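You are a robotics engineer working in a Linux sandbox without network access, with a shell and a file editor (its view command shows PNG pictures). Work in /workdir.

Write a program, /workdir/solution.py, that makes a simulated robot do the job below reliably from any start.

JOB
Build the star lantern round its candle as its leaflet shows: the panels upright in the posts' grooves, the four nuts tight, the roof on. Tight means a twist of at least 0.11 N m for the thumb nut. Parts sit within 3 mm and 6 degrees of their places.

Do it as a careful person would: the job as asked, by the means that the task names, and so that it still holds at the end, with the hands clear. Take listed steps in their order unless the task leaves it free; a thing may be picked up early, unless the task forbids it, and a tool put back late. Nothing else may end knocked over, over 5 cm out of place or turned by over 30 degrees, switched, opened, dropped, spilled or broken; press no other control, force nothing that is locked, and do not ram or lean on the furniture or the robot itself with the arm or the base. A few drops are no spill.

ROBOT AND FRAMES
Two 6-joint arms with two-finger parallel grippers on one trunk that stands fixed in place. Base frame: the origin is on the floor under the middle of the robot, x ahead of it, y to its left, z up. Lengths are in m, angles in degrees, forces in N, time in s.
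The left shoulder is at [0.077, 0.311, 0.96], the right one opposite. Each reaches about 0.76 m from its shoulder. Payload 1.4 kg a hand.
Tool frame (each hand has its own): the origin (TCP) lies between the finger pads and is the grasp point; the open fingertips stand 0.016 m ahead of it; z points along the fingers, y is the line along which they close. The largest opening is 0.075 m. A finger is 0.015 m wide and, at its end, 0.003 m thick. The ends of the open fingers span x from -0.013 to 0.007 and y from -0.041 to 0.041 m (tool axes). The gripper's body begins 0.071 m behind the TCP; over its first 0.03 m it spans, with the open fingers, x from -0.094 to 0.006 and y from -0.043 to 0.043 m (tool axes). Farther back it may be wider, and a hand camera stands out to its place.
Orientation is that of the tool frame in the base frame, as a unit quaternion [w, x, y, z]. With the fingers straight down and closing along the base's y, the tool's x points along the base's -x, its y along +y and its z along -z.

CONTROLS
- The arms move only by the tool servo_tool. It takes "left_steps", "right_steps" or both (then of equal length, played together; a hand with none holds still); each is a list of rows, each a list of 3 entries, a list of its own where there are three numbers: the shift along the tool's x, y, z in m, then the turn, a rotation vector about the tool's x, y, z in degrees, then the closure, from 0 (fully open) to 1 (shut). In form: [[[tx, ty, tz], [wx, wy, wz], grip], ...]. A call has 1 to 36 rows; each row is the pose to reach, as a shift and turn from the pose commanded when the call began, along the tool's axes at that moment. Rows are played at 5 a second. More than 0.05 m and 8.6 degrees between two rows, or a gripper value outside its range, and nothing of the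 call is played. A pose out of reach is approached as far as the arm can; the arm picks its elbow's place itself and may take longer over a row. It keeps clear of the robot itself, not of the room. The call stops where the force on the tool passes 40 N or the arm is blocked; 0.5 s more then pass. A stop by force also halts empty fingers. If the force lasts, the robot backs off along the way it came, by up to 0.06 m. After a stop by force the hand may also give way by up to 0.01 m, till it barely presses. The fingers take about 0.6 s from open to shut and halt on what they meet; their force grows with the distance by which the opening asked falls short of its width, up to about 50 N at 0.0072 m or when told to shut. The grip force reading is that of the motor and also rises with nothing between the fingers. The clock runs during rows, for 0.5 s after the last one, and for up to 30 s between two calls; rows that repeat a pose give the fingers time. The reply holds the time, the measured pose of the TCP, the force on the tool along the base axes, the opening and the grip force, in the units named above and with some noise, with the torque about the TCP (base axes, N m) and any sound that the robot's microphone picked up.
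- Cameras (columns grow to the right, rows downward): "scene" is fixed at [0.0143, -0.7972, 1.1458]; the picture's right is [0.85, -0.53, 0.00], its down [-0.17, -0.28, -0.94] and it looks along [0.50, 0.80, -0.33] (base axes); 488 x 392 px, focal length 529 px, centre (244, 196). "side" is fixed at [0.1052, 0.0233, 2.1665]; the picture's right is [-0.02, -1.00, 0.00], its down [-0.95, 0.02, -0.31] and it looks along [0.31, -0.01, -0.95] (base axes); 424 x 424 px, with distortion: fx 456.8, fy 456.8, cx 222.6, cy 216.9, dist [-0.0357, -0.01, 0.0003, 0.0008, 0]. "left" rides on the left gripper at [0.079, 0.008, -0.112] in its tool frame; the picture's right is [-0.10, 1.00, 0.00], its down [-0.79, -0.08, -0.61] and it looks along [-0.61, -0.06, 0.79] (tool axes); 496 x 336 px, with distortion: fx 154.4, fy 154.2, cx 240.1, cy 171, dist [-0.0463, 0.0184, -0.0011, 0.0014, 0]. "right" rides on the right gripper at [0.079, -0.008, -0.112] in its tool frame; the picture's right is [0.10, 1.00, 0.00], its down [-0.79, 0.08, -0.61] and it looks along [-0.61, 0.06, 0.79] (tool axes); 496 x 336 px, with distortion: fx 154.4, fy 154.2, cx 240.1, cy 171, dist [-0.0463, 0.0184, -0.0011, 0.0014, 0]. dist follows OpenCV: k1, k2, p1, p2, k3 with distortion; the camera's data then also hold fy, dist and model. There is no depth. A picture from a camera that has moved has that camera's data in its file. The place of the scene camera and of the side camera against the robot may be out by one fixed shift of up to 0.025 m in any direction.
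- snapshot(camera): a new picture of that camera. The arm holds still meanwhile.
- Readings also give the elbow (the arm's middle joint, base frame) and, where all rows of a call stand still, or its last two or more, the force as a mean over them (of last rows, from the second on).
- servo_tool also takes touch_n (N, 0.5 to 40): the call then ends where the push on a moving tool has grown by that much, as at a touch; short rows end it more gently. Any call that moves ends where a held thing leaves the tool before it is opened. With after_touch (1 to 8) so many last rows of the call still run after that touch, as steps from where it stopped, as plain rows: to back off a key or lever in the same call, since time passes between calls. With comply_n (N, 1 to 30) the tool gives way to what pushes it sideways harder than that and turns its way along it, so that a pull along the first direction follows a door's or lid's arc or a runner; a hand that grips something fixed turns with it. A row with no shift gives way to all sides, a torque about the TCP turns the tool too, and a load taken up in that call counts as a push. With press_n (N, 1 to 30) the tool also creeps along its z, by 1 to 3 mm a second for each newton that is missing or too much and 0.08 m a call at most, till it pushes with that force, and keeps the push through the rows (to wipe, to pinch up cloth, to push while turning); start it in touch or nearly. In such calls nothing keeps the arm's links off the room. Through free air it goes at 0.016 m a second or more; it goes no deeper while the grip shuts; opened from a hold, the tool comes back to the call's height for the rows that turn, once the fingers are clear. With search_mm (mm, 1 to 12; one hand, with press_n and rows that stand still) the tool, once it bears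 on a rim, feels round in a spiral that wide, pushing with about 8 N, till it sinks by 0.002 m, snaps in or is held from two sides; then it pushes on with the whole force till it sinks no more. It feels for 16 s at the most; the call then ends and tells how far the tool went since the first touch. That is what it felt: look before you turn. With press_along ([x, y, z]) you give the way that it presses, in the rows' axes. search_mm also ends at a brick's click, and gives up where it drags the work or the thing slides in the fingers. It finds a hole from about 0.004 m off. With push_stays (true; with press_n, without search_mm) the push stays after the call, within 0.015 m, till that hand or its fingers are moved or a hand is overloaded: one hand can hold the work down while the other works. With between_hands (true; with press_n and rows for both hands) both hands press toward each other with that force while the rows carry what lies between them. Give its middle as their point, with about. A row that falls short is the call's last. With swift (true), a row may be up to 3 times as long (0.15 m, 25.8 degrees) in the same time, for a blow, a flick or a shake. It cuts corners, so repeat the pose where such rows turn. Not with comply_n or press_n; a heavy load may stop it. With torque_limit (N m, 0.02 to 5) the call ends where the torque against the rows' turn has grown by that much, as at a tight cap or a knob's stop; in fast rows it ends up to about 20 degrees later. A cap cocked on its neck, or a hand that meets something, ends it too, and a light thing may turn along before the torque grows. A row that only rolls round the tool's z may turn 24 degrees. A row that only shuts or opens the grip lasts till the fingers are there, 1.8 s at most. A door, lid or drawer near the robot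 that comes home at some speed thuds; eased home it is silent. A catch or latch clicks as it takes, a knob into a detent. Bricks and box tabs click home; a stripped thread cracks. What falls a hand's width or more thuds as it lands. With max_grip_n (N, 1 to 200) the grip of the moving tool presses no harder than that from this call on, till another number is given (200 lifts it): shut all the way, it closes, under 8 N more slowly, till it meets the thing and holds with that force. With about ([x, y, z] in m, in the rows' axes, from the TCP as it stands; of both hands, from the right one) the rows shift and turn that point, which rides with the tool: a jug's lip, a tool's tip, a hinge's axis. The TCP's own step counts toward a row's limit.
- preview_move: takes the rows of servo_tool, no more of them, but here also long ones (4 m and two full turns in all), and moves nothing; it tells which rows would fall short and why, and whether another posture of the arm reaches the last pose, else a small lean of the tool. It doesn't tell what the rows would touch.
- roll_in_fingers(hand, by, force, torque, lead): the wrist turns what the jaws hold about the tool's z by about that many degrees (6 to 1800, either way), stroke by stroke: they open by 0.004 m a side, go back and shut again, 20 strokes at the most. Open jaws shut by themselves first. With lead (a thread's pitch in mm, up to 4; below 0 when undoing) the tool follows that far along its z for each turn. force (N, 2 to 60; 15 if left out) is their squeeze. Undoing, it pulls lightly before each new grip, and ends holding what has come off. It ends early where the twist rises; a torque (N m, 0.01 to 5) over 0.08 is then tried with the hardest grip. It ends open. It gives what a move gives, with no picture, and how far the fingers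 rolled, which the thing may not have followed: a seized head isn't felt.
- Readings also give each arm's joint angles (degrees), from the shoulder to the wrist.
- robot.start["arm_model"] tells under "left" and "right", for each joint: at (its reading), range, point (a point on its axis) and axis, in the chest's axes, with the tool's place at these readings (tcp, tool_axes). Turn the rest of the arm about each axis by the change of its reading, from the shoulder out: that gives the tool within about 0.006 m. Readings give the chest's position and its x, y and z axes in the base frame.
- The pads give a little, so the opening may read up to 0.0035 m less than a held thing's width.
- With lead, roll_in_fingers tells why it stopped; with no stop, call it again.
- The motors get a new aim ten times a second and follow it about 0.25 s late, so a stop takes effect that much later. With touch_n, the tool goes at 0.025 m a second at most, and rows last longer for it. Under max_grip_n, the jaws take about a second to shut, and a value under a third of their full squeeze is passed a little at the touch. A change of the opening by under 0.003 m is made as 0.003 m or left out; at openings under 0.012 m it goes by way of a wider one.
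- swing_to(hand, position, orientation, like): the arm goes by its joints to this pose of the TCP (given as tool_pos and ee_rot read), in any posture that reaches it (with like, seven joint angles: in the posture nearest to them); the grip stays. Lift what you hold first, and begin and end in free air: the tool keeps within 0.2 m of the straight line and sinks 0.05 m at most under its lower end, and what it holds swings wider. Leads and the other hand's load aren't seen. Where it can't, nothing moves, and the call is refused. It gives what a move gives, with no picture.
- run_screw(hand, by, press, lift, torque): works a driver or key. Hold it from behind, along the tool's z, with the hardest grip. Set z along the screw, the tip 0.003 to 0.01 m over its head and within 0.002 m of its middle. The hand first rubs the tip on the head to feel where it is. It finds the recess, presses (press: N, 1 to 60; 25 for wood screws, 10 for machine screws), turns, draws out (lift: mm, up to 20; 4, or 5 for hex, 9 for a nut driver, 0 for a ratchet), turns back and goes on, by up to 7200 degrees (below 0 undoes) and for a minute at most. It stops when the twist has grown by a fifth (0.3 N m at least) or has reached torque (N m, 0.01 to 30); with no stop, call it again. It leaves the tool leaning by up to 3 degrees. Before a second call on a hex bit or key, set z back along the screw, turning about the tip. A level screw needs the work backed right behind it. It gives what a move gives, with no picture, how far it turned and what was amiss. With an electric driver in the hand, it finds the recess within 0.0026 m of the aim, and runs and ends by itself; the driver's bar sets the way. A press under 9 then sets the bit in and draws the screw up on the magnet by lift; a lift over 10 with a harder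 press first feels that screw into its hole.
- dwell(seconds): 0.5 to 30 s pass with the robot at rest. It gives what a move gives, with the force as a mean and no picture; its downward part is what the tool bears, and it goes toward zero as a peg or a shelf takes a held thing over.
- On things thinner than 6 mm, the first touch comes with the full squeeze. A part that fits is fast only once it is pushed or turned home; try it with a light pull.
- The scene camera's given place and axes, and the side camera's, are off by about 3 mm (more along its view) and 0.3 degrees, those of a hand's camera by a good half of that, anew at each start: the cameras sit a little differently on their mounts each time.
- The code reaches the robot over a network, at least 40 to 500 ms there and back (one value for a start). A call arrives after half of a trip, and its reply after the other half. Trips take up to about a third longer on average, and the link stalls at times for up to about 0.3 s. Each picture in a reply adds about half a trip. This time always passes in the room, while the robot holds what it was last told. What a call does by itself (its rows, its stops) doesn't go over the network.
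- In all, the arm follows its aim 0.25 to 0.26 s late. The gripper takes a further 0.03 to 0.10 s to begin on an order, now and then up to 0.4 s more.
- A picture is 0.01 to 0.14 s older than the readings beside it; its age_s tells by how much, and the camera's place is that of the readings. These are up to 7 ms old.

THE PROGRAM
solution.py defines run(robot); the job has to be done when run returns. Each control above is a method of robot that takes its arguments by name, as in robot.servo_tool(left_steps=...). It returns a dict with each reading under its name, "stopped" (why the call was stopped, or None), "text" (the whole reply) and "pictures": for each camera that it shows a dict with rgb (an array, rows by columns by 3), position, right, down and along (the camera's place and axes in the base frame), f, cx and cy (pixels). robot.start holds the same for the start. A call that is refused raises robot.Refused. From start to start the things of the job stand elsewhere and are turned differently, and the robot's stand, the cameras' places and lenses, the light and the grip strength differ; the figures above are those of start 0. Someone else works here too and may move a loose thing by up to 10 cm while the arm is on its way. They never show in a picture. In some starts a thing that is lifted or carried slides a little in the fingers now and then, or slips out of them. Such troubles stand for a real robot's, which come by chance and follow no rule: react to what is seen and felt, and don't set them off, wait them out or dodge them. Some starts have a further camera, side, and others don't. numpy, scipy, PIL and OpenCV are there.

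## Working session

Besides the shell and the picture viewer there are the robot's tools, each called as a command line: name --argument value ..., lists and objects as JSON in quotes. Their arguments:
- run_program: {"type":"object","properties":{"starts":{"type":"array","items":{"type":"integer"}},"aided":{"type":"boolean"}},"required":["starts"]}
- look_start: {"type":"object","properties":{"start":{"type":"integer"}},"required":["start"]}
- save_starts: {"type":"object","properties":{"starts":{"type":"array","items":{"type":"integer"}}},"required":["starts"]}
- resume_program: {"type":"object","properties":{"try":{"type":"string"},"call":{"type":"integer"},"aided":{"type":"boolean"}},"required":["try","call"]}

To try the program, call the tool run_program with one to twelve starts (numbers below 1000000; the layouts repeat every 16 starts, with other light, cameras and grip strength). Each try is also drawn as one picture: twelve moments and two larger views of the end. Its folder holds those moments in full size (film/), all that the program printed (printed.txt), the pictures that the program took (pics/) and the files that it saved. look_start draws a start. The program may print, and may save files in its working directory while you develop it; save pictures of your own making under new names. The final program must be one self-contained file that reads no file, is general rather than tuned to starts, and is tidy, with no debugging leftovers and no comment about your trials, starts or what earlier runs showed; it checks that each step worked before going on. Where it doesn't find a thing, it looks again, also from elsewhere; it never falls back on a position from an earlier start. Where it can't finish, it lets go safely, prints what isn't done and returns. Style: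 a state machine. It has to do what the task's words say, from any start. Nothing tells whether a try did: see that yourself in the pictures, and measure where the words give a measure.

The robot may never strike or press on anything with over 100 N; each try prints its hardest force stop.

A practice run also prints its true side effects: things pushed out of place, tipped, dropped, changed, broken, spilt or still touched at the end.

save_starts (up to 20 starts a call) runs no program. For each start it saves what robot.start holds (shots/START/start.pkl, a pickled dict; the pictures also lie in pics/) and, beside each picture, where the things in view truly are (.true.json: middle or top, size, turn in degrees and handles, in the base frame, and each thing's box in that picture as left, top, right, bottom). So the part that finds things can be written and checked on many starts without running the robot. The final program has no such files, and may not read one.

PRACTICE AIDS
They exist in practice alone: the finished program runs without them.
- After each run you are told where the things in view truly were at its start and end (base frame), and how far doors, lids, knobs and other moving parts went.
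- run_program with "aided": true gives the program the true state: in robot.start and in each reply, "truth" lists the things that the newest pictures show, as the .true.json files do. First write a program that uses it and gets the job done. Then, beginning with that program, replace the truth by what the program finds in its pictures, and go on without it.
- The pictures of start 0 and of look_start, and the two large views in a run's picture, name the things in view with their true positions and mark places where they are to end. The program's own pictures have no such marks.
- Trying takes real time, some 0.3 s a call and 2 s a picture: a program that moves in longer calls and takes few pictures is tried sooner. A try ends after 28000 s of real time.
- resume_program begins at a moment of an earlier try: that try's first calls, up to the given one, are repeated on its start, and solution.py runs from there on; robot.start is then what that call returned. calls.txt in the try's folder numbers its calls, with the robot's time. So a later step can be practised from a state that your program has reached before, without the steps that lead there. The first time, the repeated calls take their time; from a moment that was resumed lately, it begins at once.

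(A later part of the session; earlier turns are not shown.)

```bash
cd /workdir && cat src/f_find.py src/g_space.py
```

```text
# ---------------------------------------------------------------- finding things

CELL = 4 * MM


def tone_volume(views, masks, T, low, high, levels, tone):
    """The chance of a tone on a grid in frame T, as a mean over the views that see each cell."""
    axes = [np.arange(a, b, CELL) for a, b in zip(low, high)] + [levels]
    points = apply(T, np.stack(np.meshgrid(*axes, indexing="ij"), -1)).reshape(len(axes[0]), -1, 3)
    total, weights = 0, 1e-3
    for view, mask in zip(views, masks):
        uv, good = view.project(points)
        weight = good * pixels(mask, uv) * np.minimum(0.25 / np.linalg.norm(points - view.eye, axis=2), 1) ** 2
        total, weights = total + weight * pixels(view.chances[tone], uv), weights + weight
    shape = [len(axis) for axis in axes]
    return (total / weights).reshape(shape).astype(np.float32), weights.reshape(shape)


def find_mat(views):
    """A first, rough pose of the mat: the place where a rectangle of its size covers the most teal."""
    low, high, best = (-0.1, -0.9), (1.1, 0.9), (0, None)
    masks = [view.open_part(view.screens, MAT_Z) * (1 - view.chances[GREY]) for view in views]
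    for yaw in np.arange(-20, 21, 2.5) * DEG:
        T = pose((0, 0, MAT_Z), rot_z(yaw))
        teal, weights = tone_volume(views, masks, T, low, high, [0.0], TEAL)
        vote = ((teal - 0.3) * (weights > 0.01))[..., 0].astype(np.float32)
        score = cv2.boxFilter(vote, -1, tuple(int(2 * half * MM / CELL) | 1 for half in MAT_HALF[::-1]))
        cell = np.unravel_index(score.argmax(), score.shape)
        if score.max() > max(best[0], 0.1):
            best = score.max(), T @ pose([*(low + CELL * np.array(cell)), 0])
    return best[1]


def rest_table():
    """Per kind the ways it can rest: its turn, the period of its yaw, and the yaw steps worth trying."""
    up, side, over = np.eye(3), rot_x(np.pi / 2), rot_x(np.pi)
    table = {"base": [(up, 90, 9)], "frame": [(up, 90, 9)],
             "panel": [(up, 180, 18), (side, 360, 24)],
             "roof": [(up, 90, 6), (rot_x(124.7 * DEG), 360, 18)],
             "post": [(up, 360, 24), (side, 360, 24), (side @ rot_z(np.pi / 2), 360, 24),
                      (side @ rot_z(np.pi), 360, 24)],
             "candle": [(up, 0, 1), (side, 360, 18)],
             "cup": [(up, 0, 1), (over, 0, 1), (side, 360, 12)],
             "nut": [(up, 0, 1), (side, 360, 12), (over, 0, 1)]}
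    return {kind: [(R, [rot_z(period * DEG * k / steps) @ R for k in range(steps)]) for R, period, steps in rests]
            for kind, rests in table.items()}


RESTS = rest_table()
MAIN_TONE = {"base": BROWN, "frame": BROWN, "panel": BLUE, "roof": RED, "post": WOOD, "candle": WAX,
             "cup": BRASS, "nut": BRASS}
FLAT, LOOSE, ANYHOW = spread(3, 8, 0.05, 0.05), spread(3, 8, 0.3, 4), spread(3, 8, 3, 8)


def ground(points):
    """The height of what lies under points in the mat's frame: the mat, the rack or the table."""
    x, y = points[..., 0] / MM, points[..., 1] / MM
    on_mat = (np.abs(x) < MAT_HALF[0]) & (np.abs(y) < MAT_HALF[1])
    on_rack = (np.abs(x - 42) < 85) & (np.abs(y - 300) < 47)
    on_rails = (np.abs(x - 70) < 70) & (np.abs(np.abs(y + 290) - 30) < 4)
    return np.select([on_rack, on_rails, on_mat], [17 * MM, 9 * MM, 0], TABLE_Z - MAT_Z)


def dropped(kind, R, middle):
    """The pose, in the mat's frame, of a part turned by R and let down with its middle over a point."""
    shape = SHAPES[kind]
    T = pose(np.r_[middle[:2], 0] - R @ shape.centre, R)
    points = apply(T, shape.wire)
    heights = ground(points)
    if kind == "panel" and R[2, 2] > 0.9:
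        heights = np.minimum(heights, 4 * MM)
    return shifted(T, UP * (heights - points[:, 2]).max())


def probes(shape, tone, R):
    """Points within and just beside a shape that is turned by R, from the ground under its middle."""
    skin = shape.skin[shape.skin[:, 6] == tone, :3]
    inside = (skin[::len(skin) // 40] - shape.centre) @ R.T * 0.85
    ring = inside + 9 * MM * np.c_[np.resize(circle(1, n=7), (len(inside), 2)), np.zeros(len(inside))]
    ring = np.vstack([ring, inside + (unit(inside * [1, 1, 0]) * 0.15 * shape.radius + 0.8 * (ring - inside))])
    ring = ring[~shape.blocks(shape.centre + 10 * R[2], ring @ R + shape.centre - 0.1 * R[2], 3 * MM)]
    foot = UP * ((shape.tips - shape.centre) @ R[2]).min()
    return inside - foot, ring - foot


class Finder:
    """Looks for parts in a set of views. All its poses are in the mat's frame."""

    def __init__(self, world, views):
        self.world, self.views, self.mat = world, views, world.mat.T

    def nearest(self, point, count):
        point = apply(self.mat, point)
        seeing = [view for view in self.views if view.project(point)[1]
                  and in_sight(view.eye, point[None], view.screens)[0]]
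        return sorted(seeing, key=lambda view: norm(view.eye - point))[:count]

    def guesses(self, kind, low, high):
        """Places where a part's tone fills its shape and no more, best first, with the turns that may fit."""
        if kind == "panel":
            yield from ((np.array(slot) * MM, [rot_z(np.pi / 2)]) for slot in RACK_SLOTS
                        if (low < np.array(slot) * MM).all() and (np.array(slot) * MM < high).all())
        shape, tone = SHAPES[kind], MAIN_TONE[kind]
        levels = np.arange(-4, 2 * shape.radius / MM, 7) * MM
        masks = [self.mask(view, tone) for view in self.views]
        volume = tone_volume(self.views, masks, self.mat, low, high, levels, tone)[0]
        pad, (nx, ny) = int(shape.radius / CELL) + 5, volume.shape[:2]
        volume = np.pad(np.moveaxis(volume, 2, 0), ((0, 0), (pad, pad), (pad, pad)))
        turns, scores = [], []
        for rest, yaws in RESTS[kind]:
            inside, beside = probes(shape, tone, rest)
            for R in yaws:
                means = []
                for points in (inside, beside):
                    cells = np.round((points @ (R @ rest.T).T)[:, :2] / CELL).astype(int) + pad
                    layers = np.abs(points[:, 2:] - levels).argmin(1)
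                    means.append(sum(volume[k, i:i + nx, j:j + ny] for (i, j), k in zip(cells, layers)) / len(points))
                turns.append(R)
                scores.append(cv2.dilate(means[0] - 0.7 * means[1], None))
        best = cv2.GaussianBlur(np.max(scores, axis=0), (0, 0), 1)
        for _ in range(6):
            i, j = np.unravel_index(best.argmax(), best.shape)
            if best[i, j] < 0.2:
                return
            here = np.array([score[i, j] for score in scores])
            yield low + CELL * np.array([i, j]), [R for R, score in zip(turns, here) if score > 0.85 * here.max() - 0.04]
            cv2.circle(best, (int(j), int(i)), max(int(0.4 * shape.radius / CELL), 4), 0, -1)

    def mask(self, view, tone):
        """Where a view may show something new. Wood can be told only against the mat."""
        known = [(thing.shape, thing.T, 1.5 * MM) for thing in self.world.parts()]
        mask = view.open_part(view.screens + known, self.mat[2, 3])
        if tone == WOOD:
            mask *= 1 - view.open_part([(SHAPES["mat"], self.mat, -2 * MM)], self.mat[2, 3] - 0.01)
        return mask

    def refine(self, shape, T, deviations, views, reaches):
        """Draws a pose to the edges in the views."""
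        screens = self.world.screens()
        for reach in reaches:
            W = self.mat @ T
            middle = pose(apply(T, shape.centre))
            J = twists(self.mat @ middle) @ spun(self.mat[:3, :3]) * deviations
            outlines = [o for o in (Outline(view, shape, W, view.screens + screens, reach) for view in views) if len(o)]
            step = np.zeros(6)
            for ease in (2.5, 1.0) if outlines else ():
                A, b = map(sum, zip(*(o.evidence(J @ step, ease * (0.4 + 0.2 * reach)) for o in outlines)))
                step = np.linalg.solve(J.T @ A @ J + np.eye(6), J.T @ b)
            T = nudged(middle, step * deviations) @ inv(middle) @ T
        return T

    def merit(self, shape, T, views):
        return merit(views, shape, self.mat @ T, self.world.screens())

    def settle(self, kind, middle, turns):
        """The best pose of a part near a point: its merits, the pose, and how free it is to shift and lean."""
        shape, views = SHAPES[kind], self.nearest(np.r_[middle, 0.01], 6)
        flat, tried, found = LOOSE if kind == "panel" else FLAT, [], []
        for R in turns:
            T = self.refine(shape, dropped(kind, R, middle), FLAT, views[:3], (8, 3.5))
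            T = dropped(kind, T[:3, :3], apply(T, shape.centre))
            tried.append((self.merit(shape, T, views[:3])[0], T))
        for _, T in sorted(tried, key=lambda entry: -entry[0])[:4]:
            T = self.refine(shape, T, flat, views, (3, 2, 1.5))
            found.append((self.merit(shape, T, views), T, flat))
        (best, rim, _), T, _ = max(found, key=lambda entry: entry[0][0])
        middle, ring = apply(T, shape.centre), np.c_[circle(1), np.zeros(16)]
        under = ground(middle + 1.2 * shape.radius * ring)
        starts = [T] if rim < 0.45 else []
        if np.ptp(under) > 0 and kind not in ("panel", "frame", "base"):
            slope = unit(np.cross(UP, (under.mean() - under) @ ring))
            starts = [T] + [dropped(kind, rot_exp(slope * lean * DEG) @ R, middle)
                            for lean in (14, 30) for R in (T[:3, :3], rot_z(yaw_of(T)))]
        for start in starts:
            T = self.refine(shape, start, ANYHOW, views, (5, 3, 2, 1.5, 1.5))
            total, *shares = self.merit(shape, T, views)
            found.append(((total - 0.1 * abs(best) - 3, *shares), T, ANYHOW))
        return max(found, key=lambda entry: entry[0][0])

    def find(self, kind, low, high):
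        """Puts the missing parts of a kind where the views show them, within a window on the table."""
        world, shape = self.world, SHAPES[kind]
        for middle, turns in self.guesses(kind, np.array(low), np.array(high)):
            missing = [thing for thing in world.things if thing.kind == kind and not thing.known]
            if not missing:
                return
            if any(norm(apply(other.T, other.shape.centre)[:2] - apply(self.mat, np.r_[middle, 0])[:2]) < 0.013
                   for other in world.parts()):
                continue
            (total, edges, tones), T, doubt = self.settle(kind, middle, turns)
            free = all(gap_between(shape, self.mat @ T, other.shape, other.T, 0) > -3 * MM for other in world.parts())
            print("guess", kind, middle, len(turns), round(total), round(edges, 2), round(tones, 2), doubt is FLAT, free)
            if edges > 0.2 and edges + tones > 0.95 and free:
                world.put(missing[0], self.mat @ T, doubt / 2)


# ---------------------------------------------------------------- free space

class Trouble(Exception):
    """A step that did not go as planned."""


class Space:
    """What one arm has to keep clear of, as the world stands."""

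    def __init__(self, world, arm, skip=(), alone=False, more=()):
        self.arm, mat = arm, world.mat.T
        self.load = [(thing.shape, inv(arm.tool()) @ thing.T) for thing in world.parts() if thing.rides(arm)]
        self.solids = [(thing.shape, thing.T, 0) for thing in world.parts()
                       if not thing.rides(arm) and thing not in skip]
        self.solids += [(shape, mat, 0) for shape in (world.mat.shape, STANDS, TABLE_TOP)] + [(*body, 0) for body in more]
        self.solids += [(ROOM, mat, 0.012), (PLATFORM, np.eye(4), 0.02)]
        if not alone:
            self.solids += [(shape, T, 0.02) for shape, T in world.other(arm).bodies()]
        self.backs = np.array([inv(T) for _, T, _ in self.solids])
        self.boxes = np.array([[shape.low - grow, shape.high + grow] for shape, _, grow in self.solids])

    def gaps(self, bodies, enough):
        """The clearances, where less than enough, between posed shapes and the solids."""
        found = []
        for body, B in bodies:
            centres = self.backs[:, :3] @ B @ np.r_[body.centre, 1]
            apart = np.linalg.norm(centres - np.clip(centres, self.boxes[:, 0], self.boxes[:, 1]), axis=1)
            for k in np.nonzero(apart < body.radius + enough)[0]:
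                shape, T, grow = self.solids[k]
                found.append(gap_between(shape, T, body, B, enough + grow) - grow)
        return np.array(found + [enough])

    def gap(self, q, enough):
        """The clearance of the arm, with what it holds, at the readings q."""
        bodies = self.arm.bodies(q)
        return self.gaps(bodies + [(shape, bodies[0][1] @ T) for shape, T in self.load], enough).min()

    def exits(self, q):
        """Postures that lead away from the table: none, straight up, straight back, or by the shoulder."""
        T = self.arm.tool(q)
        moves = self.arm.solve(np.array([shifted(T, d) for d in (0.04 * UP, -0.05 * T[:3, 2], 0.09 * UP)]))
        lifts = [np.clip(q + high * np.array([0, -1, 0, 0.4, 0, 0]) * DEG, *LIMITS.T) for high in (7, 14, 24)]
        return [q] + sorted((p for p in [*moves, *lifts] if not np.isnan(p[0])), key=lambda p: swept(p, q))

    def free(self, a, b, first, last):
        """Whether the way from a to b keeps a clearance that starts at first and ends at last."""
        length = swept(a, b)
        u = np.linspace(0, 1, int(length / 0.012) + 2)
        needs = np.minimum(np.minimum(first + 0.15 * length * u, last + 0.15 * length * (1 - u)), MARGIN)
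        return all(self.gap(a + u[k] * (b - a), MARGIN) >= needs[k] for k in np.argsort(np.arange(len(u)) * 0.618 % 1))

    def route(self, start, end):
        """The corners of a free way between two postures, or None."""
        sides = []
        for q in (start, end):
            gap = self.gap(q, MARGIN) - 1.5 * MM
            exits = [(p, self.gap(p, MARGIN) - 1.5 * MM) for p in self.exits(q)]
            sides.append([(k, p, own) for k, (p, own) in enumerate(exits) if self.free(q, p, gap, own)])
        pairs = sorted(itertools.product(*sides), key=lambda pair: pair[0][0] + pair[1][0])
        for (i, a, first), (j, b, last) in pairs:
            if self.free(a, b, first, last):
                return [a] * (i > 0) + [b] * (j > 0) + [end]
        for (i, a, first), (j, b, last) in pairs:
            one, two = (np.r_[q[0], PARKED[1:4], q[4:]] for q in (a, b))
            if all(self.free(*leg) for leg in ((a, one, first, MARGIN), (two, b, MARGIN, last), (one, two, MARGIN, MARGIN))):
                return [a] * (i > 0) + [one, two] + [b] * (j > 0) + [end]
        return None


MARGIN = 0.018
PARKED = np.array([0, -10, 95, 70, 0, 0]) * DEG


def swept(a, b):
    """About how far the hand's parts go between two postures."""
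    return norm((b - a) * [0.45, 0.45, 0.4, 0.28, 0.2, 0.11])


def strain(q):
    """A cost for postures near a joint's limit, or far from plain."""
    room = np.minimum(q - LIMITS[:, 0], LIMITS[:, 1] - q) / DEG
    return (np.maximum(1 - room / [10, 10, 22, 10, 25, 12], 0) ** 2).sum(-1) * 3 + (q[..., 4] / 0.8) ** 2


def viewpoints(world, arm, points, before=(), busy=(), distance=0.17):
    """Postures that show the points from near by, and from another side than before; best first.

    The posed shapes in busy are where the other arm is going to be.
    """
    middle, space = np.mean(points, axis=0), Space(world, arm)
    heading = np.arctan2(*(middle - arm.shoulder[:3, 3])[1::-1])
    turns = np.array([rot_z(heading) @ rot_y(np.pi - tilt * DEG) @ rot_x(side * DEG) @ rot_z(roll * DEG)
                      for tilt in (0, 18, 36, 54, 72) for side in (-25, 0, 25) for roll in (-90, -45, 0, 45, 90)])
    sights = unit([(-0.3, 0, 1), (-0.55, -0.6, 1), (-0.55, 0.6, 1), (-0.2, -0.35, 1), (-0.2, 0.35, 1)])
    ranges = distance * np.array([1, 1.2, 1.5, 2])
    R, sight, far = (np.array(column) for column in zip(*itertools.product(turns, sights, ranges)))
    rays, poses = np.einsum("nij,nj->ni", R, sight), np.tile(np.eye(4), (len(R), 1, 1))
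    poses[:, :3, :3], poses[:, :3, 3] = R, middle - rays * far[:, None] - R @ arm.eye()[:3, 3]
    qs, eyes = np.vstack([arm.solve(poses), arm.q]), np.vstack([poses, [arm.tool()]]) @ arm.eye()
    seen = np.einsum("npi,nij->npj", points - eyes[:, None, :3, 3], eyes[:, :3, :3])
    framed = (np.abs(seen[..., :2]) < seen[..., 2:] * [1.4, 0.98]).all((1, 2))
    rays = middle - eyes[:, :3, 3]
    costs = 3 * np.linalg.norm(rays, axis=1) / distance + 3 * (unit(rays)[:, 2] + 0.65) ** 2
    costs += strain(qs) + 0.35 * np.linalg.norm(qs - arm.q, axis=1) + np.where(framed, 0, np.nan)
    costs[-1] -= 0.7
    for eye in before:
        costs += 4 * (unit(rays) @ unit(middle - eye)) ** 4
    screens = [(shape, T, grow) for shape, T, grow in world.screens()
               if shape.distance(apply(inv(T), points)).min() > 2 * MM + grow]
    screens += [(shape, T, 3 * MM) for shape, T in (busy[:4] or world.other(arm).bodies())]
    for k in np.argsort(costs)[:min(np.isfinite(costs).sum(), 500)]:
        bodies = arm.bodies(qs[k])
        if (in_sight(eyes[k, :3, 3], points, screens + [(*bodies[0], 2 * MM)]).mean() > 0.7
                and space.gap(qs[k], 0.025) > 0.022
                and all(gap_between(*body, *other, 0.045) >= 0.045 for body in bodies for other in busy)):
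            yield qs[k]
```

```bash
cd /workdir && cat src/h_plan.py src/i_rig.py exp/e5.py exp/e6.py exp/pk.py exp/tap.py tools/lib.py tools/p1.py
```

```text
# ---------------------------------------------------------------- grasps and places

class Grasps:
    """All ways to hold one kind of part: the tool's poses in the part's frame, the widths and the costs.

    A hold is a point of the part, the turns of the closing line about the part's axis, the width there,
    how far ahead of the TCP the point lies, a cost, and the slants at which the fingers may meet it.
    """

    def __init__(self, holds, step=6):
        rows = []
        for point, turns, width, ahead, cost, slants in holds:
            for turn, tilt, slant in itertools.product(turns, np.arange(-180, 180, step), slants):
                held = pose(np.array(point) * MM, rot_z(turn * DEG) @ rot_y((180 - tilt) * DEG))
                back = pose((MM, 0, -ahead * MM))
                rows.append((held @ pose(R=rot_x(slant * DEG)) @ back, held @ back, width * MM,
                             cost + min((tilt / 30) ** 2, 3) + (slant / 9) ** 2, ahead * MM, tilt))
        self.taken, self.held, self.width, self.cost, self.ahead, self.tilt = map(np.array, zip(*rows))


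ROUND, SQUARE = range(0, 360, 10), range(0, 360, 90)
GRASPS = {
    "base": Grasps([((x, y, 99), range(0, 360, 20), 4, 3, 0, [0]) for x, y in rect(ROD, ROD)], 10),
    "cup": Grasps([((0, 0, 13), ROUND, 39.6, 11, 0, [0]), ((0, 0, 8), ROUND, 39.6, 11, 1, [0])]),
    "candle": Grasps([((0, 0, 32), ROUND, 34, 7, 0, [0]), ((0, 0, 22), ROUND, 34, 7, 1, [0])]),
    "post": Grasps([((0, 0, 73), SQUARE, 19.8, 5, 0, [0]), ((0, 0, 73), SQUARE, 19.8, 10, 1, [0])]),
    "panel": Grasps([((0, 0, 72), (0, 180), 4, 8, 0, range(-28, 29, 4)), ((0, 0, 76), (90, 270), 72, 13, 14, [0])]),
    "frame": Grasps([(rot_z(turn * DEG) @ [x, 42.15, 4], (turn, turn + 180), 35.7, 8, abs(x) / 8, [0])
                     for turn in SQUARE for x in (-10, 0, 10)]),
    "nut": Grasps([((0, 0, 7), ROUND, 16.6, 11, 0, [0]), ((0, 0, 8), ROUND, 16.6, 13, 1, [0])]),
    "roof": Grasps([((0, 0, 38), ROUND, 16, 11, 0, [0])])}

# Per kind: its foot over the base's foot when seated, how far it slides in, and the height it comes down from.
FRAME_FLOOR = SOCKET_FLOOR + POST_HEIGHT
SEATING = {kind: np.array(heights) * MM for kind, heights in {
    "cup": (RECESS_FLOOR, PLATE - RECESS_FLOOR, 108), "candle": (RECESS_FLOOR + CUP_FLOOR, 16 - CUP_FLOOR, 106),
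    "post": (SOCKET_FLOOR, ROD_TOP - SOCKET_FLOOR, 110), "panel": (PLATE, FRAME_FLOOR - PLATE, 90),
    "frame": (FRAME_FLOOR, ROD_TOP - FRAME_FLOOR, 27), "nut": (ROD_TOP - 2, 2, 12),
    "roof": (FRAME_FLOOR + FRAME_HEIGHT - 7, 7, 30)}.items()}
BACK, SPARES = 0.045, (6 * MM, 3.5 * MM)


class Goal:
    """A pose for a part: on the mat, or in one of the base's numbered seats."""

    def __init__(self, carrier, local, cost=0.0, seat=None):
        self.carrier, self.local, self.cost, self.seat = carrier, local, cost, seat

    @property
    def T(self):
        return self.carrier.T @ self.local


def seats(world, kind):
    """The free seats for a kind, each with every turn that fits."""
    taken = [thing.seat for thing in world.parts(kind)]
    at, count, turns = {"post": ((-ROD, -ROD), 4, [0]), "nut": ((-ROD, -ROD), 4, ROUND),
                        "panel": ((0, -ROD), 4, (0, 180)), "frame": ((0, 0), 1, SQUARE),
                        "roof": ((0, 0), 1, SQUARE)}.get(kind, ((0, 0), 1, range(0, 360, 5)))
    foot = np.r_[np.array(at) * MM, SEATING[kind][0]]
    return [Goal(world.base, pose(R=rot_z(k * np.pi / 2)) @ pose(foot, rot_z(turn * DEG)), seat=k)
            for k in range(count) if k not in taken for turn in turns]


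def spot_grid(step):
    x, y = np.meshgrid(*(np.arange(-half, half + 1, step) * MM for half in MAT_HALF))
    return np.c_[x.ravel(), y.ravel(), np.zeros(x.size)]


def spans(world, spots):
    """How far points on the mat are from the left and from the right arm's upright axis."""
    return [np.linalg.norm((apply(world.mat.T, spots) - arm.shoulder[:3, 3])[:, :2], axis=1) for arm in world.arms]


def outline_on_mat(world, thing):
    return apply(inv(world.mat.T) @ thing.T, thing.shape.wire[::3])[:, :2]


def work_spots(world):
    """Places for the base where both arms can work on it, each with the small parts that lie in the way."""
    spots, found = spot_grid(6), []
    left, right = spans(world, spots)
    reach = ((left - 0.375) / np.where(left > 0.375, 0.028, 0.05)) ** 2 + (np.maximum(right - 0.47, 0) / 0.045) ** 2
    spots, reach = spots[reach < 20], reach[reach < 20]
    others = [(thing, outline_on_mat(world, thing)) for thing in world.parts() if not thing.rides(world.base)]
    for yaw in np.arange(-45, 45, 15) * DEG:
        R, cost, blocked = rot_z(yaw), reach.copy(), []
        cost[(np.abs(spots[:, :2]) + 0.06 * np.abs(R[0]).sum() > np.array(MAT_HALF) * MM).any(1)] = np.inf
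        for thing, points in others + [(None, STANDS.wire[::3, :2])]:
            gap = np.abs((points - spots[:, None, :2]) @ R[:2, :2]).max(2).min(1) - 0.06
            if thing and thing.kind in ("cup", "candle", "nut", "roof"):
                cost += np.where(gap < 0.025, 1.5, np.maximum(1 - gap / 0.05, 0) * 2)
                blocked.append((thing, gap < 0.025))
            else:
                cost += np.where(gap < 0.015, np.inf, np.maximum(1 - gap / 0.07, 0) ** 2 * 8)
        found += [(Goal(world.mat, pose(spots[k], R), cost[k]), [thing for thing, near in blocked if near[k]])
                  for k in np.argsort(cost)[:8] if np.isfinite(cost[k])]
    return sorted(found, key=lambda entry: entry[0].cost)


def rests(world, thing, rest, site):
    """Free places on the mat, near the left arm, to put a part down at. The base is to stand at site."""
    spots, shape = spot_grid(15), thing.shape
    size = np.linalg.norm(((shape.tips - shape.centre) @ rest.T)[:, :2], axis=1).max()
    points = [outline_on_mat(world, other) for other in world.parts() if other is not thing]
    points = np.vstack(points + [STANDS.wire[:, :2], apply(site, SHAPES["base"].skin[:, :3])[:, :2]])
    room = np.linalg.norm(points - spots[:, None, :2], axis=2).min(1) - size
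    cost = (np.maximum(spans(world, spots)[0] - 0.4, 0) / 0.05) ** 2 + np.maximum(1 - room / 0.06, 0) ** 2 * 6
    cost += 3 * np.linalg.norm(spots - apply(thing.local, shape.centre), axis=1)
    cost[(room < 0.018) | (np.abs(spots[:, :2]) + size + 6 * MM > np.array(MAT_HALF) * MM).any(1)] = np.inf
    goals = []
    while len(goals) < 14 * 24 and np.isfinite(cost.min()):
        k = cost.argmin()
        T = dropped(thing.kind, rest, spots[k])
        goals += [Goal(world.mat, pose(spots[k], rot_z(turn * DEG)) @ shifted(T, -spots[k]), cost[k])
                  for turn in range(0, 360, 15)]
        cost[np.linalg.norm(spots - spots[k], axis=1) < 0.04] = np.inf
    return goals


class Move:
    """A plan to take a part and put it at a goal."""

    def __init__(self, arm, thing, k, goal):
        self.arm, self.thing, self.goal = arm, thing, goal
        grasps = GRASPS[thing.kind]
        self.taken, self.held, self.width = grasps.taken[k], grasps.held[k], grasps.width[k]
        self.pinch = np.array([-MM, 0, grasps.ahead[k]])
        self.lift = 0.017 if thing.kind == "panel" else 0.012
        self.rise = 0.015 if goal.seat is None else SEATING[thing.kind][2]
        self.opening = self.parting = self.retreat = None

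    def opened(self, spare):
        return float(np.clip(self.width + 2 * spare, 0.014, 0.075))

    def crowding(self, space, poses, opening, load=False):
        """A cost for the nearness of things along the tool's way; infinite where it would touch."""
        cost = 0
        for q in self.arm.solve(np.array(poses)):
            if np.isnan(q[0]):
                return np.inf
            bodies = self.arm.bodies(q, opening)
            gaps = space.gaps([(self.thing.shape, bodies[0][1] @ inv(self.held))] if load else bodies, 0.007)
            if gaps.min() < (-1 if load else 0.9) * MM:
                return np.inf
            cost += (np.maximum(1 - gaps / 0.007, 0) ** 2).sum()
        return 3 * cost / len(poses)

    def rate_taking(self, space, without):
        """Chooses the opening. The second space lacks the part itself."""
        T = self.thing.T @ self.taken
        way = [shifted(T, -T[:3, 2] * back) for back in np.linspace(0, BACK, 4)]
        cost, self.opening = min((self.crowding(space, way, self.opened(spare)) + k, self.opened(spare))
                                 for k, spare in enumerate(SPARES))
        return cost if np.isinf(cost) else cost + self.crowding(without, [shifted(T, UP * self.lift)], self.width)

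    def rate_placing(self, without, placed):
        """Chooses how to let go and leave. The second space has the part at its goal."""
        T = self.goal.T @ self.held
        self.parting = self.opened(3 * MM)
        way = [shifted(T, UP * high) for high in np.linspace(0, self.rise, int(self.rise / 0.016) + 2)]
        cost = self.crowding(without, way, self.width)
        if self.goal.seat is None and np.isfinite(cost):
            cost += self.crowding(without, way[-1:], self.width, load=True)
        if np.isinf(cost):
            return cost
        far = 0.1 if self.thing.kind in ("cup", "candle") and self.goal.seat is not None else 0.04
        ways = [-T[:3, 2] * far, UP * far]
        costs = [self.crowding(placed, [shifted(T, d * part) for part in np.linspace(0, 1, 6)], self.parting) for d in ways]
        self.retreat = ways[int(np.argmin(costs))]
        return cost + min(costs)


def turning_cost(arm, poses):
    """For each of the tool's poses, a cost for how little of a turn about its axis is in reach."""
    turns = np.array([pose(R=rot_z(turn * DEG)) for turn in (-40, -20, 20, 40)])
    return strain(arm.solve(poses[..., None, :, :] @ turns)).max(-1)


def plan_move(world, thing, goals):
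    """The cheapest way for either arm to take a part to one of the goals: its cost and the Move."""
    grasps, options = GRASPS[thing.kind], []
    ends, seated = np.array([goal.T for goal in goals]), goals[0].seat is not None
    sample = Move(None, thing, 0, goals[0])

    def effort(arm, poses, high):
        raised, backed = poses.copy(), poses.copy()
        raised[..., 2, 3] += high
        backed[..., :3, 3] -= BACK * poses[..., :3, 2]
        cost = strain(arm.solve(np.array([poses, raised, backed]))).max(0)
        return np.where(poses[..., 2, 2] < -0.2, cost + 1.5 * (1 + poses[..., 2, 2]), np.nan)

    for arm in world.arms:
        first = grasps.cost + effort(arm, thing.T @ grasps.taken, sample.lift)
        if seated and thing.kind == "nut":
            first[grasps.tilt != 0] = np.nan
        usable = np.argsort(first)[:min(np.isfinite(first).sum(), 400)]
        places = ends @ grasps.held[usable, None]
        total = first[usable, None] + effort(arm, places, sample.rise) + [goal.cost for goal in goals]
        if seated and thing.kind == "nut":
            total += turning_cost(arm, places)
        options += [(total[i, j], arm, usable[i], goals[j], places[i, j]) for i, j in zip(*np.nonzero(np.isfinite(total)))]
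    spaces = {arm: (Space(world, arm, alone=True), Space(world, arm, [thing], alone=True)) for arm in world.arms}
    best, rated = (np.inf, None), {}
    for cost, arm, k, goal, place in sorted(options, key=lambda option: option[0]):
        if cost + 1 > best[0] or len(rated) > (1500 if best[1] is None else 300):
            break
        move, (space, without) = Move(arm, thing, k, goal), spaces[arm]
        taking, placing = (arm, k), (arm, (place / MM).round().astype(int).tobytes(), move.width)
        if taking not in rated and rated.get(placing, [0])[0] < np.inf:
            rated[taking] = move.rate_taking(space, without), move.opening
        if placing not in rated and rated[taking][0] < np.inf:
            placed = Space(world, arm, [thing], alone=True, more=[(thing.shape, goal.T)])
            rated[placing] = move.rate_placing(without, placed), move.parting, move.retreat
        if taking in rated and placing in rated and cost + rated[taking][0] + rated[placing][0] < best[0]:
            move.opening, move.parting, move.retreat = rated[taking][1:] + rated[placing][1:]
            best = cost + rated[taking][0] + rated[placing][0], move
    return best


# ---------------------------------------------------------------- moving and looking

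# How far each joint backs off before it runs up to a pose, so that friction and play come out alike each time.
RUN_UP = np.array([1.1, 1.3, 1.2, 1.0, 0.6, 0.9]) * DEG


class Rig:
    """The robot's controls, in terms of true poses. It keeps the world up to date."""

    def __init__(self, robot, world):
        self.robot, self.world = robot, world

    def note(self, arm, reply):
        for each in self.world.arms:
            each.read(reply)
        if arm.held and arm.opening < arm.held.width - 4 * MM - 0.1 * arm.held.width:
            raise Trouble("the part left the fingers")
        return reply

    def play(self, arm, qs, **options):
        """Commands the postures one by one. A stop raises Trouble."""
        for first in range(0, len(qs), 36):
            aims = [link_frames(arm.shoulder, q)[-1] for q in qs[first:first + 36]]
            steps = [inv(arm.aim) @ T for T in aims]
            rows = [[D[:3, 3].tolist(), (rot_log(D[:3, :3]) / DEG).tolist(), arm.closure] for D in steps]
            reply = self.robot.servo_tool(**{arm.name + "_steps": rows}, **options)
            short = reply["stopped"] or any("reach" in key for key in reply)
            arm.aim = read_pose(reply, arm.name) if short else aims[-1]
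            self.note(arm, reply)
            if short:
                raise Trouble(f"the {arm.name} arm stopped: {reply['stopped']}")
        return reply

    @staticmethod
    def commanded(arm):
        return joint_angles(arm.shoulder, arm.aim)

    @staticmethod
    def glide(arm, a, b, pace=1.0):
        """Rows from one posture to another that start and end softly."""
        poses = [link_frames(arm.shoulder, q)[-1] for q in np.linspace(a, b, 9)]
        steps = np.array([offset(A, B) for A, B in zip(poses, poses[1:])])
        longest = max(np.linalg.norm(steps[:, :3], axis=1).max() / 0.045, np.linalg.norm(steps[:, 3:], axis=1).max() / 0.14)
        u = np.linspace(0, 1, int(12 * longest / pace) + 3)[1:, None]
        return list(a + u * u * (3 - 2 * u) * (b - a))

    def travel(self, arm, q):
        """Takes a free way to a posture, and tells whether there was one."""
        way = Space(self.world, arm).route(arm.q, q)
        if way is not None:
            self.world.moved(arm)
            corners_ = [self.commanded(arm)] + way
            self.play(arm, [row for a, b in zip(corners_, way) for row in self.glide(arm, a, b) + [b]])
        return way is not None

    @staticmethod
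    def posture(arm, T):
        q = joint_angles(nudged(arm.shoulder, arm.errors[SHOULDER]), T, arm.errors[LINKS])
        if np.isnan(q).any():
            raise Trouble("out of reach")
        return q - arm.bends(q) - arm.errors[PLAY]

    def arrive(self, arm, T, onward):
        """Runs up to a pose the way it is to go on, and learns by how much the joints lag that way."""
        q = self.posture(arm, T)
        way = np.sign(self.posture(arm, shifted(T, 0.01 * onward)) - q + np.array([1, 0, 0, 0, 1, 1]) * 0.12 * DEG)
        end = q + arm.lag
        back = end - way * RUN_UP
        self.play(arm, self.glide(arm, self.commanded(arm), back)[1:] + [back] + self.glide(arm, back, end, 0.2) + [end])
        arm.lag = end - arm.q

    def line(self, arm, T, step=4 * MM):
        """Goes straight to a pose."""
        now = arm.tool(self.commanded(arm) - arm.lag + arm.errors[PLAY])
        d = offset(now, T)
        count = int(max(norm(d[:3]), 0.1 * norm(d[3:])) / step) + 1
        qs = [self.posture(arm, nudged(now, d * k / count)) + arm.lag for k in range(1, count + 1)]
        return self.play(arm, qs + qs[-1:])

    def snap(self, arm):
        return self.world.view(self.robot.snapshot(camera=arm.name)["pictures"][arm.name], arm)

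    def look(self, arm):
        view = self.snap(arm)
        self.world.observe([view], [self.world.mat] + self.world.parts())
        return view
def survey(rig):
    w=rig.world;st=rig.robot.start
    V=[w.view(st['pictures'][a.name],a) for a in w.arms]
    w.put(w.mat,find_mat(V+[View(p) for n,p in st['pictures'].items() if n not in HANDS]),spread(15,2,5,0.001))
    park=lambda a:PARKED-np.r_[a.side*5*DEG,np.zeros(5)]
    rig.travel(w.arms[0],park(w.arms[0]))
    for arm in w.arms[::-1]:
        s=-arm.side
        for x,y,tilt,side,roll,z in((-130,-110,0,0,0,.97),(-120,-330,-5,0,0,.96),(-20,-330,15,0,80,.97),(40,-260,20,0,0,.96),(-20,-200,15,0,-80,.96),(40,-40,20,0,0,.96),(-60,-20,10,15,50,.95),(-100,-200,10,-15,-40,.95)):
            p=apply(w.mat.T,np.array([x,y*s,0])*MM)
            for more in range(0,40,5):
                d=p-arm.shoulder[:3,3];R=rot_z(np.arctan2(d[1],d[0]))@rot_y(np.pi-(tilt+more)*DEG)@rot_x(side*s*DEG)@rot_z(roll*s*DEG)
                look=R@[-.3,0,.95];m=R@arm.mount[:3,3];q=arm.solve(pose(p-(p[2]-m[2]-z)/look[2]*look-m,R))
                if not np.isnan(q[0]) and Space(w,arm).gap(q,.03)>=.029 and rig.travel(arm,q): V.append(rig.snap(arm));break
            else: print('skip',x,y)
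        rig.travel(arm,park(arm))
    w.calibrate(V,1,True);w.calibrate(V,.1,False)
    F=Finder(w,V[2:])
    for k in ('panel','roof','base','frame','post','candle','cup','nut'): F.find(k,(-.212,-.56),(.18,.56))
    w.calibrate(V,.1,False)
    return V
def run(robot):
    robot=Tap(robot);w=World(robot.start);rig=Rig(robot,w);V=survey(rig)
    save((w,V),'state.pkl');print('calls',robot.n)
    arm=w.arms[0];rng=np.random.default_rng(0)
    sc=[1e3]*3+[57.3]*3
    for p,tilt,roll in (((.41,.07,.98),25,0),((.36,.15,.98),0,80),((.40,.0,.99),25,-45)):
        T=tool_pose(p,np.arctan2(p[1]-.3,p[0]-.06),tilt*DEG,roll*DEG);print('pose',p,np.degrees(arm.solve(T)))
        rig.travel(arm,arm.solve(T))
        for k in range(5):
            if k>1: T=shifted(T,rng.normal(0,.001,3))
            rig.arrive(arm,T,-UP);e=offset(T,arm.tool())*sc;w.moved(arm);rig.look(arm)
            print('arrive',e.round(2),'lag',np.degrees(arm.lag).round(2),'play',np.degrees(arm.errors[PLAY]).round(2));w.moved(arm)
        for dz in (.004,.012,.04,.08):
            T2=shifted(T,-UP*dz);rig.line(arm,T2);e=offset(T2,arm.tool())*sc;w.moved(arm);rig.look(arm)
            print('line  ',e.round(2),'lag',np.degrees(rig.commanded(arm)-arm.q).round(2),'play',np.degrees(arm.errors[PLAY]).round(2));w.moved(arm)
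    rig.travel(arm,PARKED)
    for t in w.parts('nut')[:2]+w.parts('cup')+w.parts('candle')+[w.base]+w.parts('post')[:1]:
        arm=min(w.arms,key=lambda a:abs(a.shoulder[1,3]-t.middle[1]));B=[]
        for k in range(2):
            pts=apply(t.T,t.shape.tips[::len(t.shape.tips)//8])
            for q in viewpoints(w,arm,pts,B,distance=.14):
                if rig.travel(arm,q): v=rig.look(arm);B.append(v.eye);print(t.kind,robot.n,norm(v.eye-t.middle));break
        rig.travel(arm,PARKED)
def run(robot):
    robot=Tap(robot);w,V=restore('/workdir/runs/008_start19/state.pkl');rig=Rig(robot,w)
    arm=w.arms[0];rng=np.random.default_rng(0);sc=[1e3]*3+[57.3]*3
    A=np.array([.3,.6,-.6,.5,.3,.4])*DEG;B=np.array([.5,.6,-.6,.5,.3,.45])*DEG
    alt=lambda a:np.array(a)*(-1)**np.arange(len(a))
    var={'old':np.outer(alt([1.3,1.1,.9,.75,.6,.45,.3,.15,0]),A),
         'long':np.outer(alt(np.r_[np.linspace(1.4,.3,14),0]),B),
         'big':np.outer(alt(np.r_[np.linspace(2,.3,12),0]),B),
         'same':np.outer(alt(np.r_[np.linspace(1.4,.3,14),0]),np.abs(B)*[1,1,1,1,1,1])}
    R={}
    for p,tilt,roll in (((.41,.07,.96),25,0),((.38,.12,.96),0,80)):
        T0=tool_pose(p,np.arctan2(p[1]-.3,p[0]-.06),tilt*DEG,roll*DEG);rig.travel(arm,arm.solve(T0))
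        for name,D in var.items():
            for k in range(6):
                T=shifted(T0,rng.normal(0,.001,3));q=arm.solve(T);w.moved(arm)
                rig.play(arm,list(q+D));e=offset(T,arm.tool())*sc;rig.look(arm);pl=np.degrees(arm.errors[PLAY][0]);w.moved(arm)
                e2=offset(T,arm.tool())*sc
                T2=shifted(T,-UP*.006);q2=arm.solve(T2);n=len(D);u=np.minimum(np.arange(1,n+1)/(n*.5),1)[:,None]
                if k%2:
                    rig.play(arm,list(q+u*(q2-q)+D*.8));e3=offset(T2,arm.tool())*sc
                else: e3=np.full(6,np.nan)
                R.setdefault(name,[]).append(np.r_[e[:3],pl,e2[:3]-e[:3],e3[:3]])
    for name,r in R.items():
        r=np.array(r);print(name,'mean',np.nanmean(r,0).round(2),'\n   sd',np.nanstd(r,0).round(2),'\n play',r[:,3].round(2))


import pickle as _pickle, io as _io
class _P(_pickle.Pickler):
    def persistent_id(s,o):
        g=globals()
        if isinstance(o,type) and g.get(o.__name__) is o and not o.__module__.startswith(('scipy','numpy')): return ('c',o.__name__)
        if isinstance(o,Shape):
            for k,v in SHAPES.items():
                if v is o: return ('s',k)
            for k,v in g.items():
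                if v is o: return ('c',k)
        if type(o).__name__=='Tap': return ('r',0)
    def reducer_override(s,o):
        if type(o).__name__=='View':
            return (type(o).__new__,(type(o),),{k:v for k,v in o.__dict__.items() if k not in('image','chances','screens')}) if 0 else (_view,({k:v for k,v in o.__dict__.items() if k not in('image','chances','screens')},))
        return NotImplemented
class _view:
    def __new__(c,d):
        v=View.__new__(View);v.__dict__.update(d);v.image=v.rgb.astype(np.float32);v.chances=tone_chances(v.rgb);v.screens=[];return v
class _U(_pickle.Unpickler):
    robot=None
    def persistent_load(s,p): return {'c':lambda:globals()[p[1]],'s':lambda:SHAPES[p[1]],'r':lambda:s.robot}[p[0]]()
def save(o,f): _P(open(f,'wb'),4).dump(o)
def restore(f,robot=None):
    u=_U(open(f,'rb'));u.robot=robot;return u.load()


import pickle as _pickle, builtins as _b, time as _time
class Tap:
    def __init__(s,robot):
        s._r=robot; s.start=robot.start; s.Refused=robot.Refused; s._f=open('log.pkl','wb'); s.n=0
        _pickle.dump(dict(robot.start),s._f); s.last=dict(robot.start); s.truth=robot.start.get('truth')
    def __getattr__(s,name):
        def f(**k):
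            r=getattr(s._r,name)(**k); s.n+=1; s.last.update(r)
            _pickle.dump((name,k,dict(r)),s._f); s._f.flush(); return r
        return f
_out=open('out.txt','w')
def print(*a): _b.print(*a,file=_out,flush=True)
np.set_printoptions(precision=3,suppress=True,linewidth=170)
import glob,pickle,sys,time,json,os
for _f in sorted(glob.glob('/workdir/src/[a-y]_*.py')): exec(compile(open(_f).read(),_f,'exec'))
exec(open('/workdir/exp/pk.py').read())
sys.path.insert(0,'/workdir/tools')
from ld import sheet
np.set_printoptions(precision=3,suppress=True,linewidth=170)
def load(run):
    d=glob.glob(f'/workdir/runs/{run}')[0];f=open(d+'/log.pkl','rb');st=pickle.load(f);log=[]
    while True:
        try: log.append(pickle.load(f))
        except Exception: break
    return st,log
def shots(log): return [(k['camera'],r['pictures'][k['camera']]) for n,k,r in log if n=='snapshot']
KIND={'lantern base':'base','candle cup':'cup','battery candle':'candle','grooved post':'post','star panel':'panel','top frame':'frame','lantern roof':'roof','thumb nut':'nut'}
def truth_poses(tr):
    out=[]
    for t in tr:
        k=KIND[t['name']];R=rot_z(t['yaw']*DEG);c=np.array(t['centre'])
        out.append((k,pose(c-[0,0,t['size'][2]/2],R),t['tilt']))
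    return out
def truth_mat(tr):
    fr=[t for t in tr if t['name']=='top frame'][0];y=(fr['yaw']+90)*DEG
    return pose(np.r_[fr['centre'][:2],MAT_Z]-rot_z(y)@[.07,-.29,0],rot_z(y))
def draw(w,v,sc=2,things=None):
    im=cv2.resize(v.rgb,None,fx=sc,fy=sc,interpolation=cv2.INTER_CUBIC)
    for t in things or [t for t in w.things if t.known]:
        o=Outline(v,t.shape,t.T,v.screens+w.screens(t),1.5)
        if len(o):
            for uv,d,s in zip(o.uv,o.shift,o.strength):
                cv2.circle(im,tuple(np.round(((uv+.5)*sc-.5)*16).astype(int)),12,(0,255,255) if abs(d)<.7 and s>.1 else (255,0,255),-1,cv2.LINE_AA,4)
    return im
exec(open('/workdir/tools/lib.py').read())
def world_of(s):
    st=pickle.load(open(f'/workdir/shots/{s}/start.pkl','rb'));T={}
    for f in glob.glob(f'/workdir/shots/{s}/pics/*.true.json'):
        for t in json.load(open(f))['things']: T[(t['name'],tuple(t['centre']))]=t
    tr=list(T.values());w=World(st);w.put(w.mat,truth_mat(tr),spread(1,1))
    for t in tr:
        k=KIND[t['name']];th=[x for x in w.things if x.kind==k and not x.known][0];c=apply(inv(w.mat.T),t['centre']);R=rot_z(t['yaw']*DEG-yaw_of(w.mat.T))
        if t['tilt']>80: R=R@rot_x(np.pi/2)
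        elif t['tilt']>5: R=rot_exp(np.array([0,-1.,0] if abs(c[0])>.17 else [-np.sign(c[1]),0,0])*t['tilt']*DEG)@R
        w.put(th,w.mat.T@dropped(k,R,c),spread(1,1))
    for a in w.arms: a.q=PARKED.copy();a.errors[:]=0
    return w
def do(w,c,m):
    t=m.thing;a=m.arm;P=t.T@m.taken;Q=m.goal.T@m.held
    o=f'{t.kind[:4]}{"" if m.goal.seat is None else m.goal.seat}{a.name[0].upper()}{c:.0f}({np.degrees(np.arccos(-P[2,2])):.0f}/{np.degrees(np.arccos(-Q[2,2])):.0f})'
    sl=np.degrees(norm(offset(m.taken,m.held)[3:]))
    if sl>1: o+=f's{sl:.0f}'
    if m.width>.07: o+='EDGE'
    t.carrier,t.local,t.seat=m.goal.carrier,m.goal.local,m.goal.seat
    return o
def relay(w,t,site):
    for R,_ in RESTS[t.kind]:
        c,m=plan_move(w,t,rests(w,t,R,site))
        if m: return '~'+do(w,c,m)
    return 'NORELAY-'+t.kind
if __name__=='__main__':
  for s in map(int,sys.argv[1:]):
    w=world_of(s);t0=time.time();g,bl=work_spots(w)[0];o=[f'{s}: spot {g.T[:2,3].round(3)} {np.degrees(yaw_of(g.T)):.0f} c{g.cost:.1f}']
    for t in bl: o.append(relay(w,t,g.local))
    c,m=plan_move(w,w.base,[Goal(w.mat,g.local@pose(R=rot_z(k*np.pi/2))) for k in range(4)]);o.append(do(w,c,m) if m else 'NOBASE')
    for k in ['cup','candle']+['post']*4+['panel']*4+['frame']+['nut']*len(w.parts('nut'))+['roof']:
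        for att in range(3):
            L=sorted([t for t in w.parts(k) if t.seat is None],key=lambda t:norm(t.middle-w.arms[0].shoulder[:3,3]));t=L[0]
            c,m=plan_move(w,t,seats(w,k))
            if m: o.append(do(w,c,m));break
            o.append(relay(w,t,w.base.local))
        else: o.append('FAIL');break
    print(*o,f't={time.time()-t0:.0f}',flush=True)
```

View /workdir/start0/pics/000_scene.png

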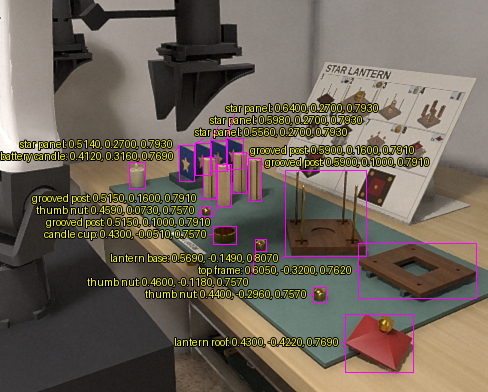

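View /workdir/start0/pics/000_side.png

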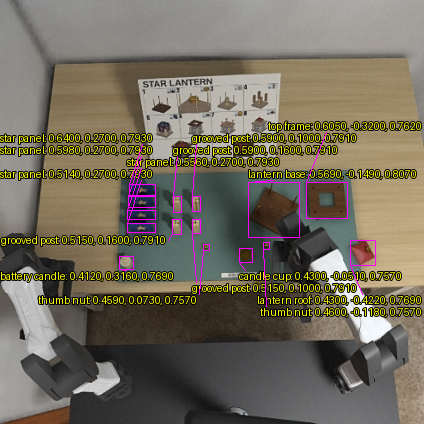

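```bash
cd /workdir && ls runs shots | head -80; ls runs/009_start19; cat runs/009_start19/calls.txt | head -20; cat tools/tr2.py; python tools/tr2.py 2>&1 | head -60
```

```text
runs:
002_start2
003_start2
004_start18
004_start2
005_start18
006_start16
006_start17
006_start19
006_start20
006_start21
006_start22
006_start23
006_start24
006_start25
006_start26
006_start27
006_start34
007_start16
007_start19
007_start27
008_start19
008_start27
009_start19

shots:
0
1
10
11
12
13
14
15
2
3
4
5
6
7
8
9
calls.txt
film
film.png
log.pkl
out.txt
pics
printed.txt
solution.py
1 4.6 s servo_tool
2 6.8 s servo_tool
3 6.9 s snapshot
4 9.6 s servo_tool
5 9.6 s snapshot
6 13.9 s servo_tool
7 14.0 s snapshot
8 18.5 s servo_tool
9 18.6 s snapshot
10 23.0 s servo_tool
11 23.1 s snapshot
12 26.8 s servo_tool
13 26.9 s snapshot
14 29.8 s servo_tool
15 29.9 s snapshot
16 34.0 s servo_tool
17 34.2 s snapshot
18 37.5 s servo_tool
19 40.2 s servo_tool
20 40.2 s snapshot
import json,glob,pickle,sys
import numpy as np
for s in range(16):
    T={}
    for f in glob.glob(f'shots/{s}/pics/*.true.json'):
        for t in json.load(open(f))['things']:
            T[(t['name'],tuple(t['centre']))]=t
    d=pickle.load(open(f'shots/{s}/start.pkl','rb'))
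    fr=[t for t in T.values() if t['name']=='top frame'][0]
    y=np.radians(fr['yaw']+90);R=np.array([[np.cos(y),-np.sin(y)],[np.sin(y),np.cos(y)]])
    c=np.array(fr['centre'][:2])-R@[.07,-.29]
    o=f'{s} mat {c.round(3)} {fr["yaw"]+90:.0f} side={"side" in d["pictures"]} |'
    for k in sorted(T):
        t=T[k]
        if t['name'] in('grooved post','star panel','top frame'): continue
        o+=f' {t["name"].split()[-1]}({t["centre"][0]*1e3:.0f},{t["centre"][1]*1e3:.0f}'+(f',yaw{t["yaw"]%90:.0f}' if 'base' in t['name'] else '')+(f',T{t["tilt"]}' if t['tilt'] else '')+(',tbl' if t['foot_top_z'][0]<.745 else '')+')'
    print(o)
0 mat [ 0.535 -0.03 ] 0 side=True | candle(412,316) cup(430,-51) base(569,-149,yaw59) roof(430,-422,T14,tbl) nut(440,-296) nut(459,73) nut(460,-118)
1 mat [0.538 0.133] 2 side=True | candle(353,424) cup(430,345) base(569,148,yaw73) roof(419,-206) nut(372,289) nut(429,239) nut(509,46)
2 mat [0.485 0.02 ] 0 side=True | candle(615,444,T90,tbl) cup(326,250) base(505,20,yaw0) roof(424,-239) nut(325,122) nut(438,-310) nut(460,-75)
3 mat [ 0.488 -0.013] 1 side=True | candle(393,315) cup(299,91,T24,tbl) base(522,17,yaw73) roof(329,-203) nut(335,-317) nut(468,-215) nut(471,-131)
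4 mat [0.531 0.123] 0 side=True | candle(363,113) cup(450,-70) base(475,140,yaw61) roof(411,-238) nut(414,-143) nut(525,7) nut(564,20)
5 mat [0.535 0.12 ] 0 side=True | candle(401,133) cup(365,50) base(526,139,yaw38) roof(381,-195) nut(343,143,T35,tbl) nut(463,319) nut(505,-122)
6 mat [0.535 0.02 ] 0 side=True | candle(394,119) cup(390,339) base(580,39,yaw11) roof(451,-232) nut(338,-105,tbl) nut(431,-336) nut(435,-58)
7 mat [0.488 0.055] -1 side=True | candle(379,152) cup(412,388) base(529,13,yaw64) roof(350,-256) nut(347,-58) nut(363,43) nut(463,-266)
8 mat [ 0.477 -0.132] 0 side=True | candle(299,-203) cup(411,253,T27,tbl) base(517,-112,yaw56) roof(310,-468) nut(314,-311) nut(330,-76) nut(386,-347)
9 mat [ 0.529 -0.036] -1 side=True | candle(438,251) cup(385,-20) base(498,-19,yaw5) roof(538,-200) nut(386,-326) nut(453,-156) nut(553,91)
10 mat [0.53 0.06] 1 side=True | candle(460,170) cup(377,124) base(527,39,yaw68) roof(433,-194) nut(368,-114) nut(521,-72) nut(551,-315)
11 mat [0.385 0.17 ] 0 side=True | candle(254,115) cup(307,-1) base(422,205,yaw86) roof(339,-186) nut(186,-110,tbl) nut(274,-102) nut(384,57)
12 mat [ 0.48  -0.087] 1 side=True | candle(304,129) cup(305,-152) base(524,-116,yaw10) roof(447,-413) nut(345,-350) nut(372,-255) nut(385,-130)
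13 mat [ 0.485 -0.08 ] 0 side=True | candle(326,243) cup(392,-94) base(509,-164,yaw84) roof(338,-373) nut(328,99) nut(452,-6) nut(482,-473,tbl)
14 mat [ 0.527 -0.054] 0 side=True | candle(462,83) cup(406,6) base(561,-124,yaw65) roof(362,-362) nut(366,-139) nut(458,-296) nut(472,-334)
15 mat [ 0.542 -0.037] 1 side=True | candle(523,196) cup(426,256) base(503,-72,yaw88) roof(381,-336) nut(403,-438,T90,tbl) nut(455,44) nut(503,-197)
```

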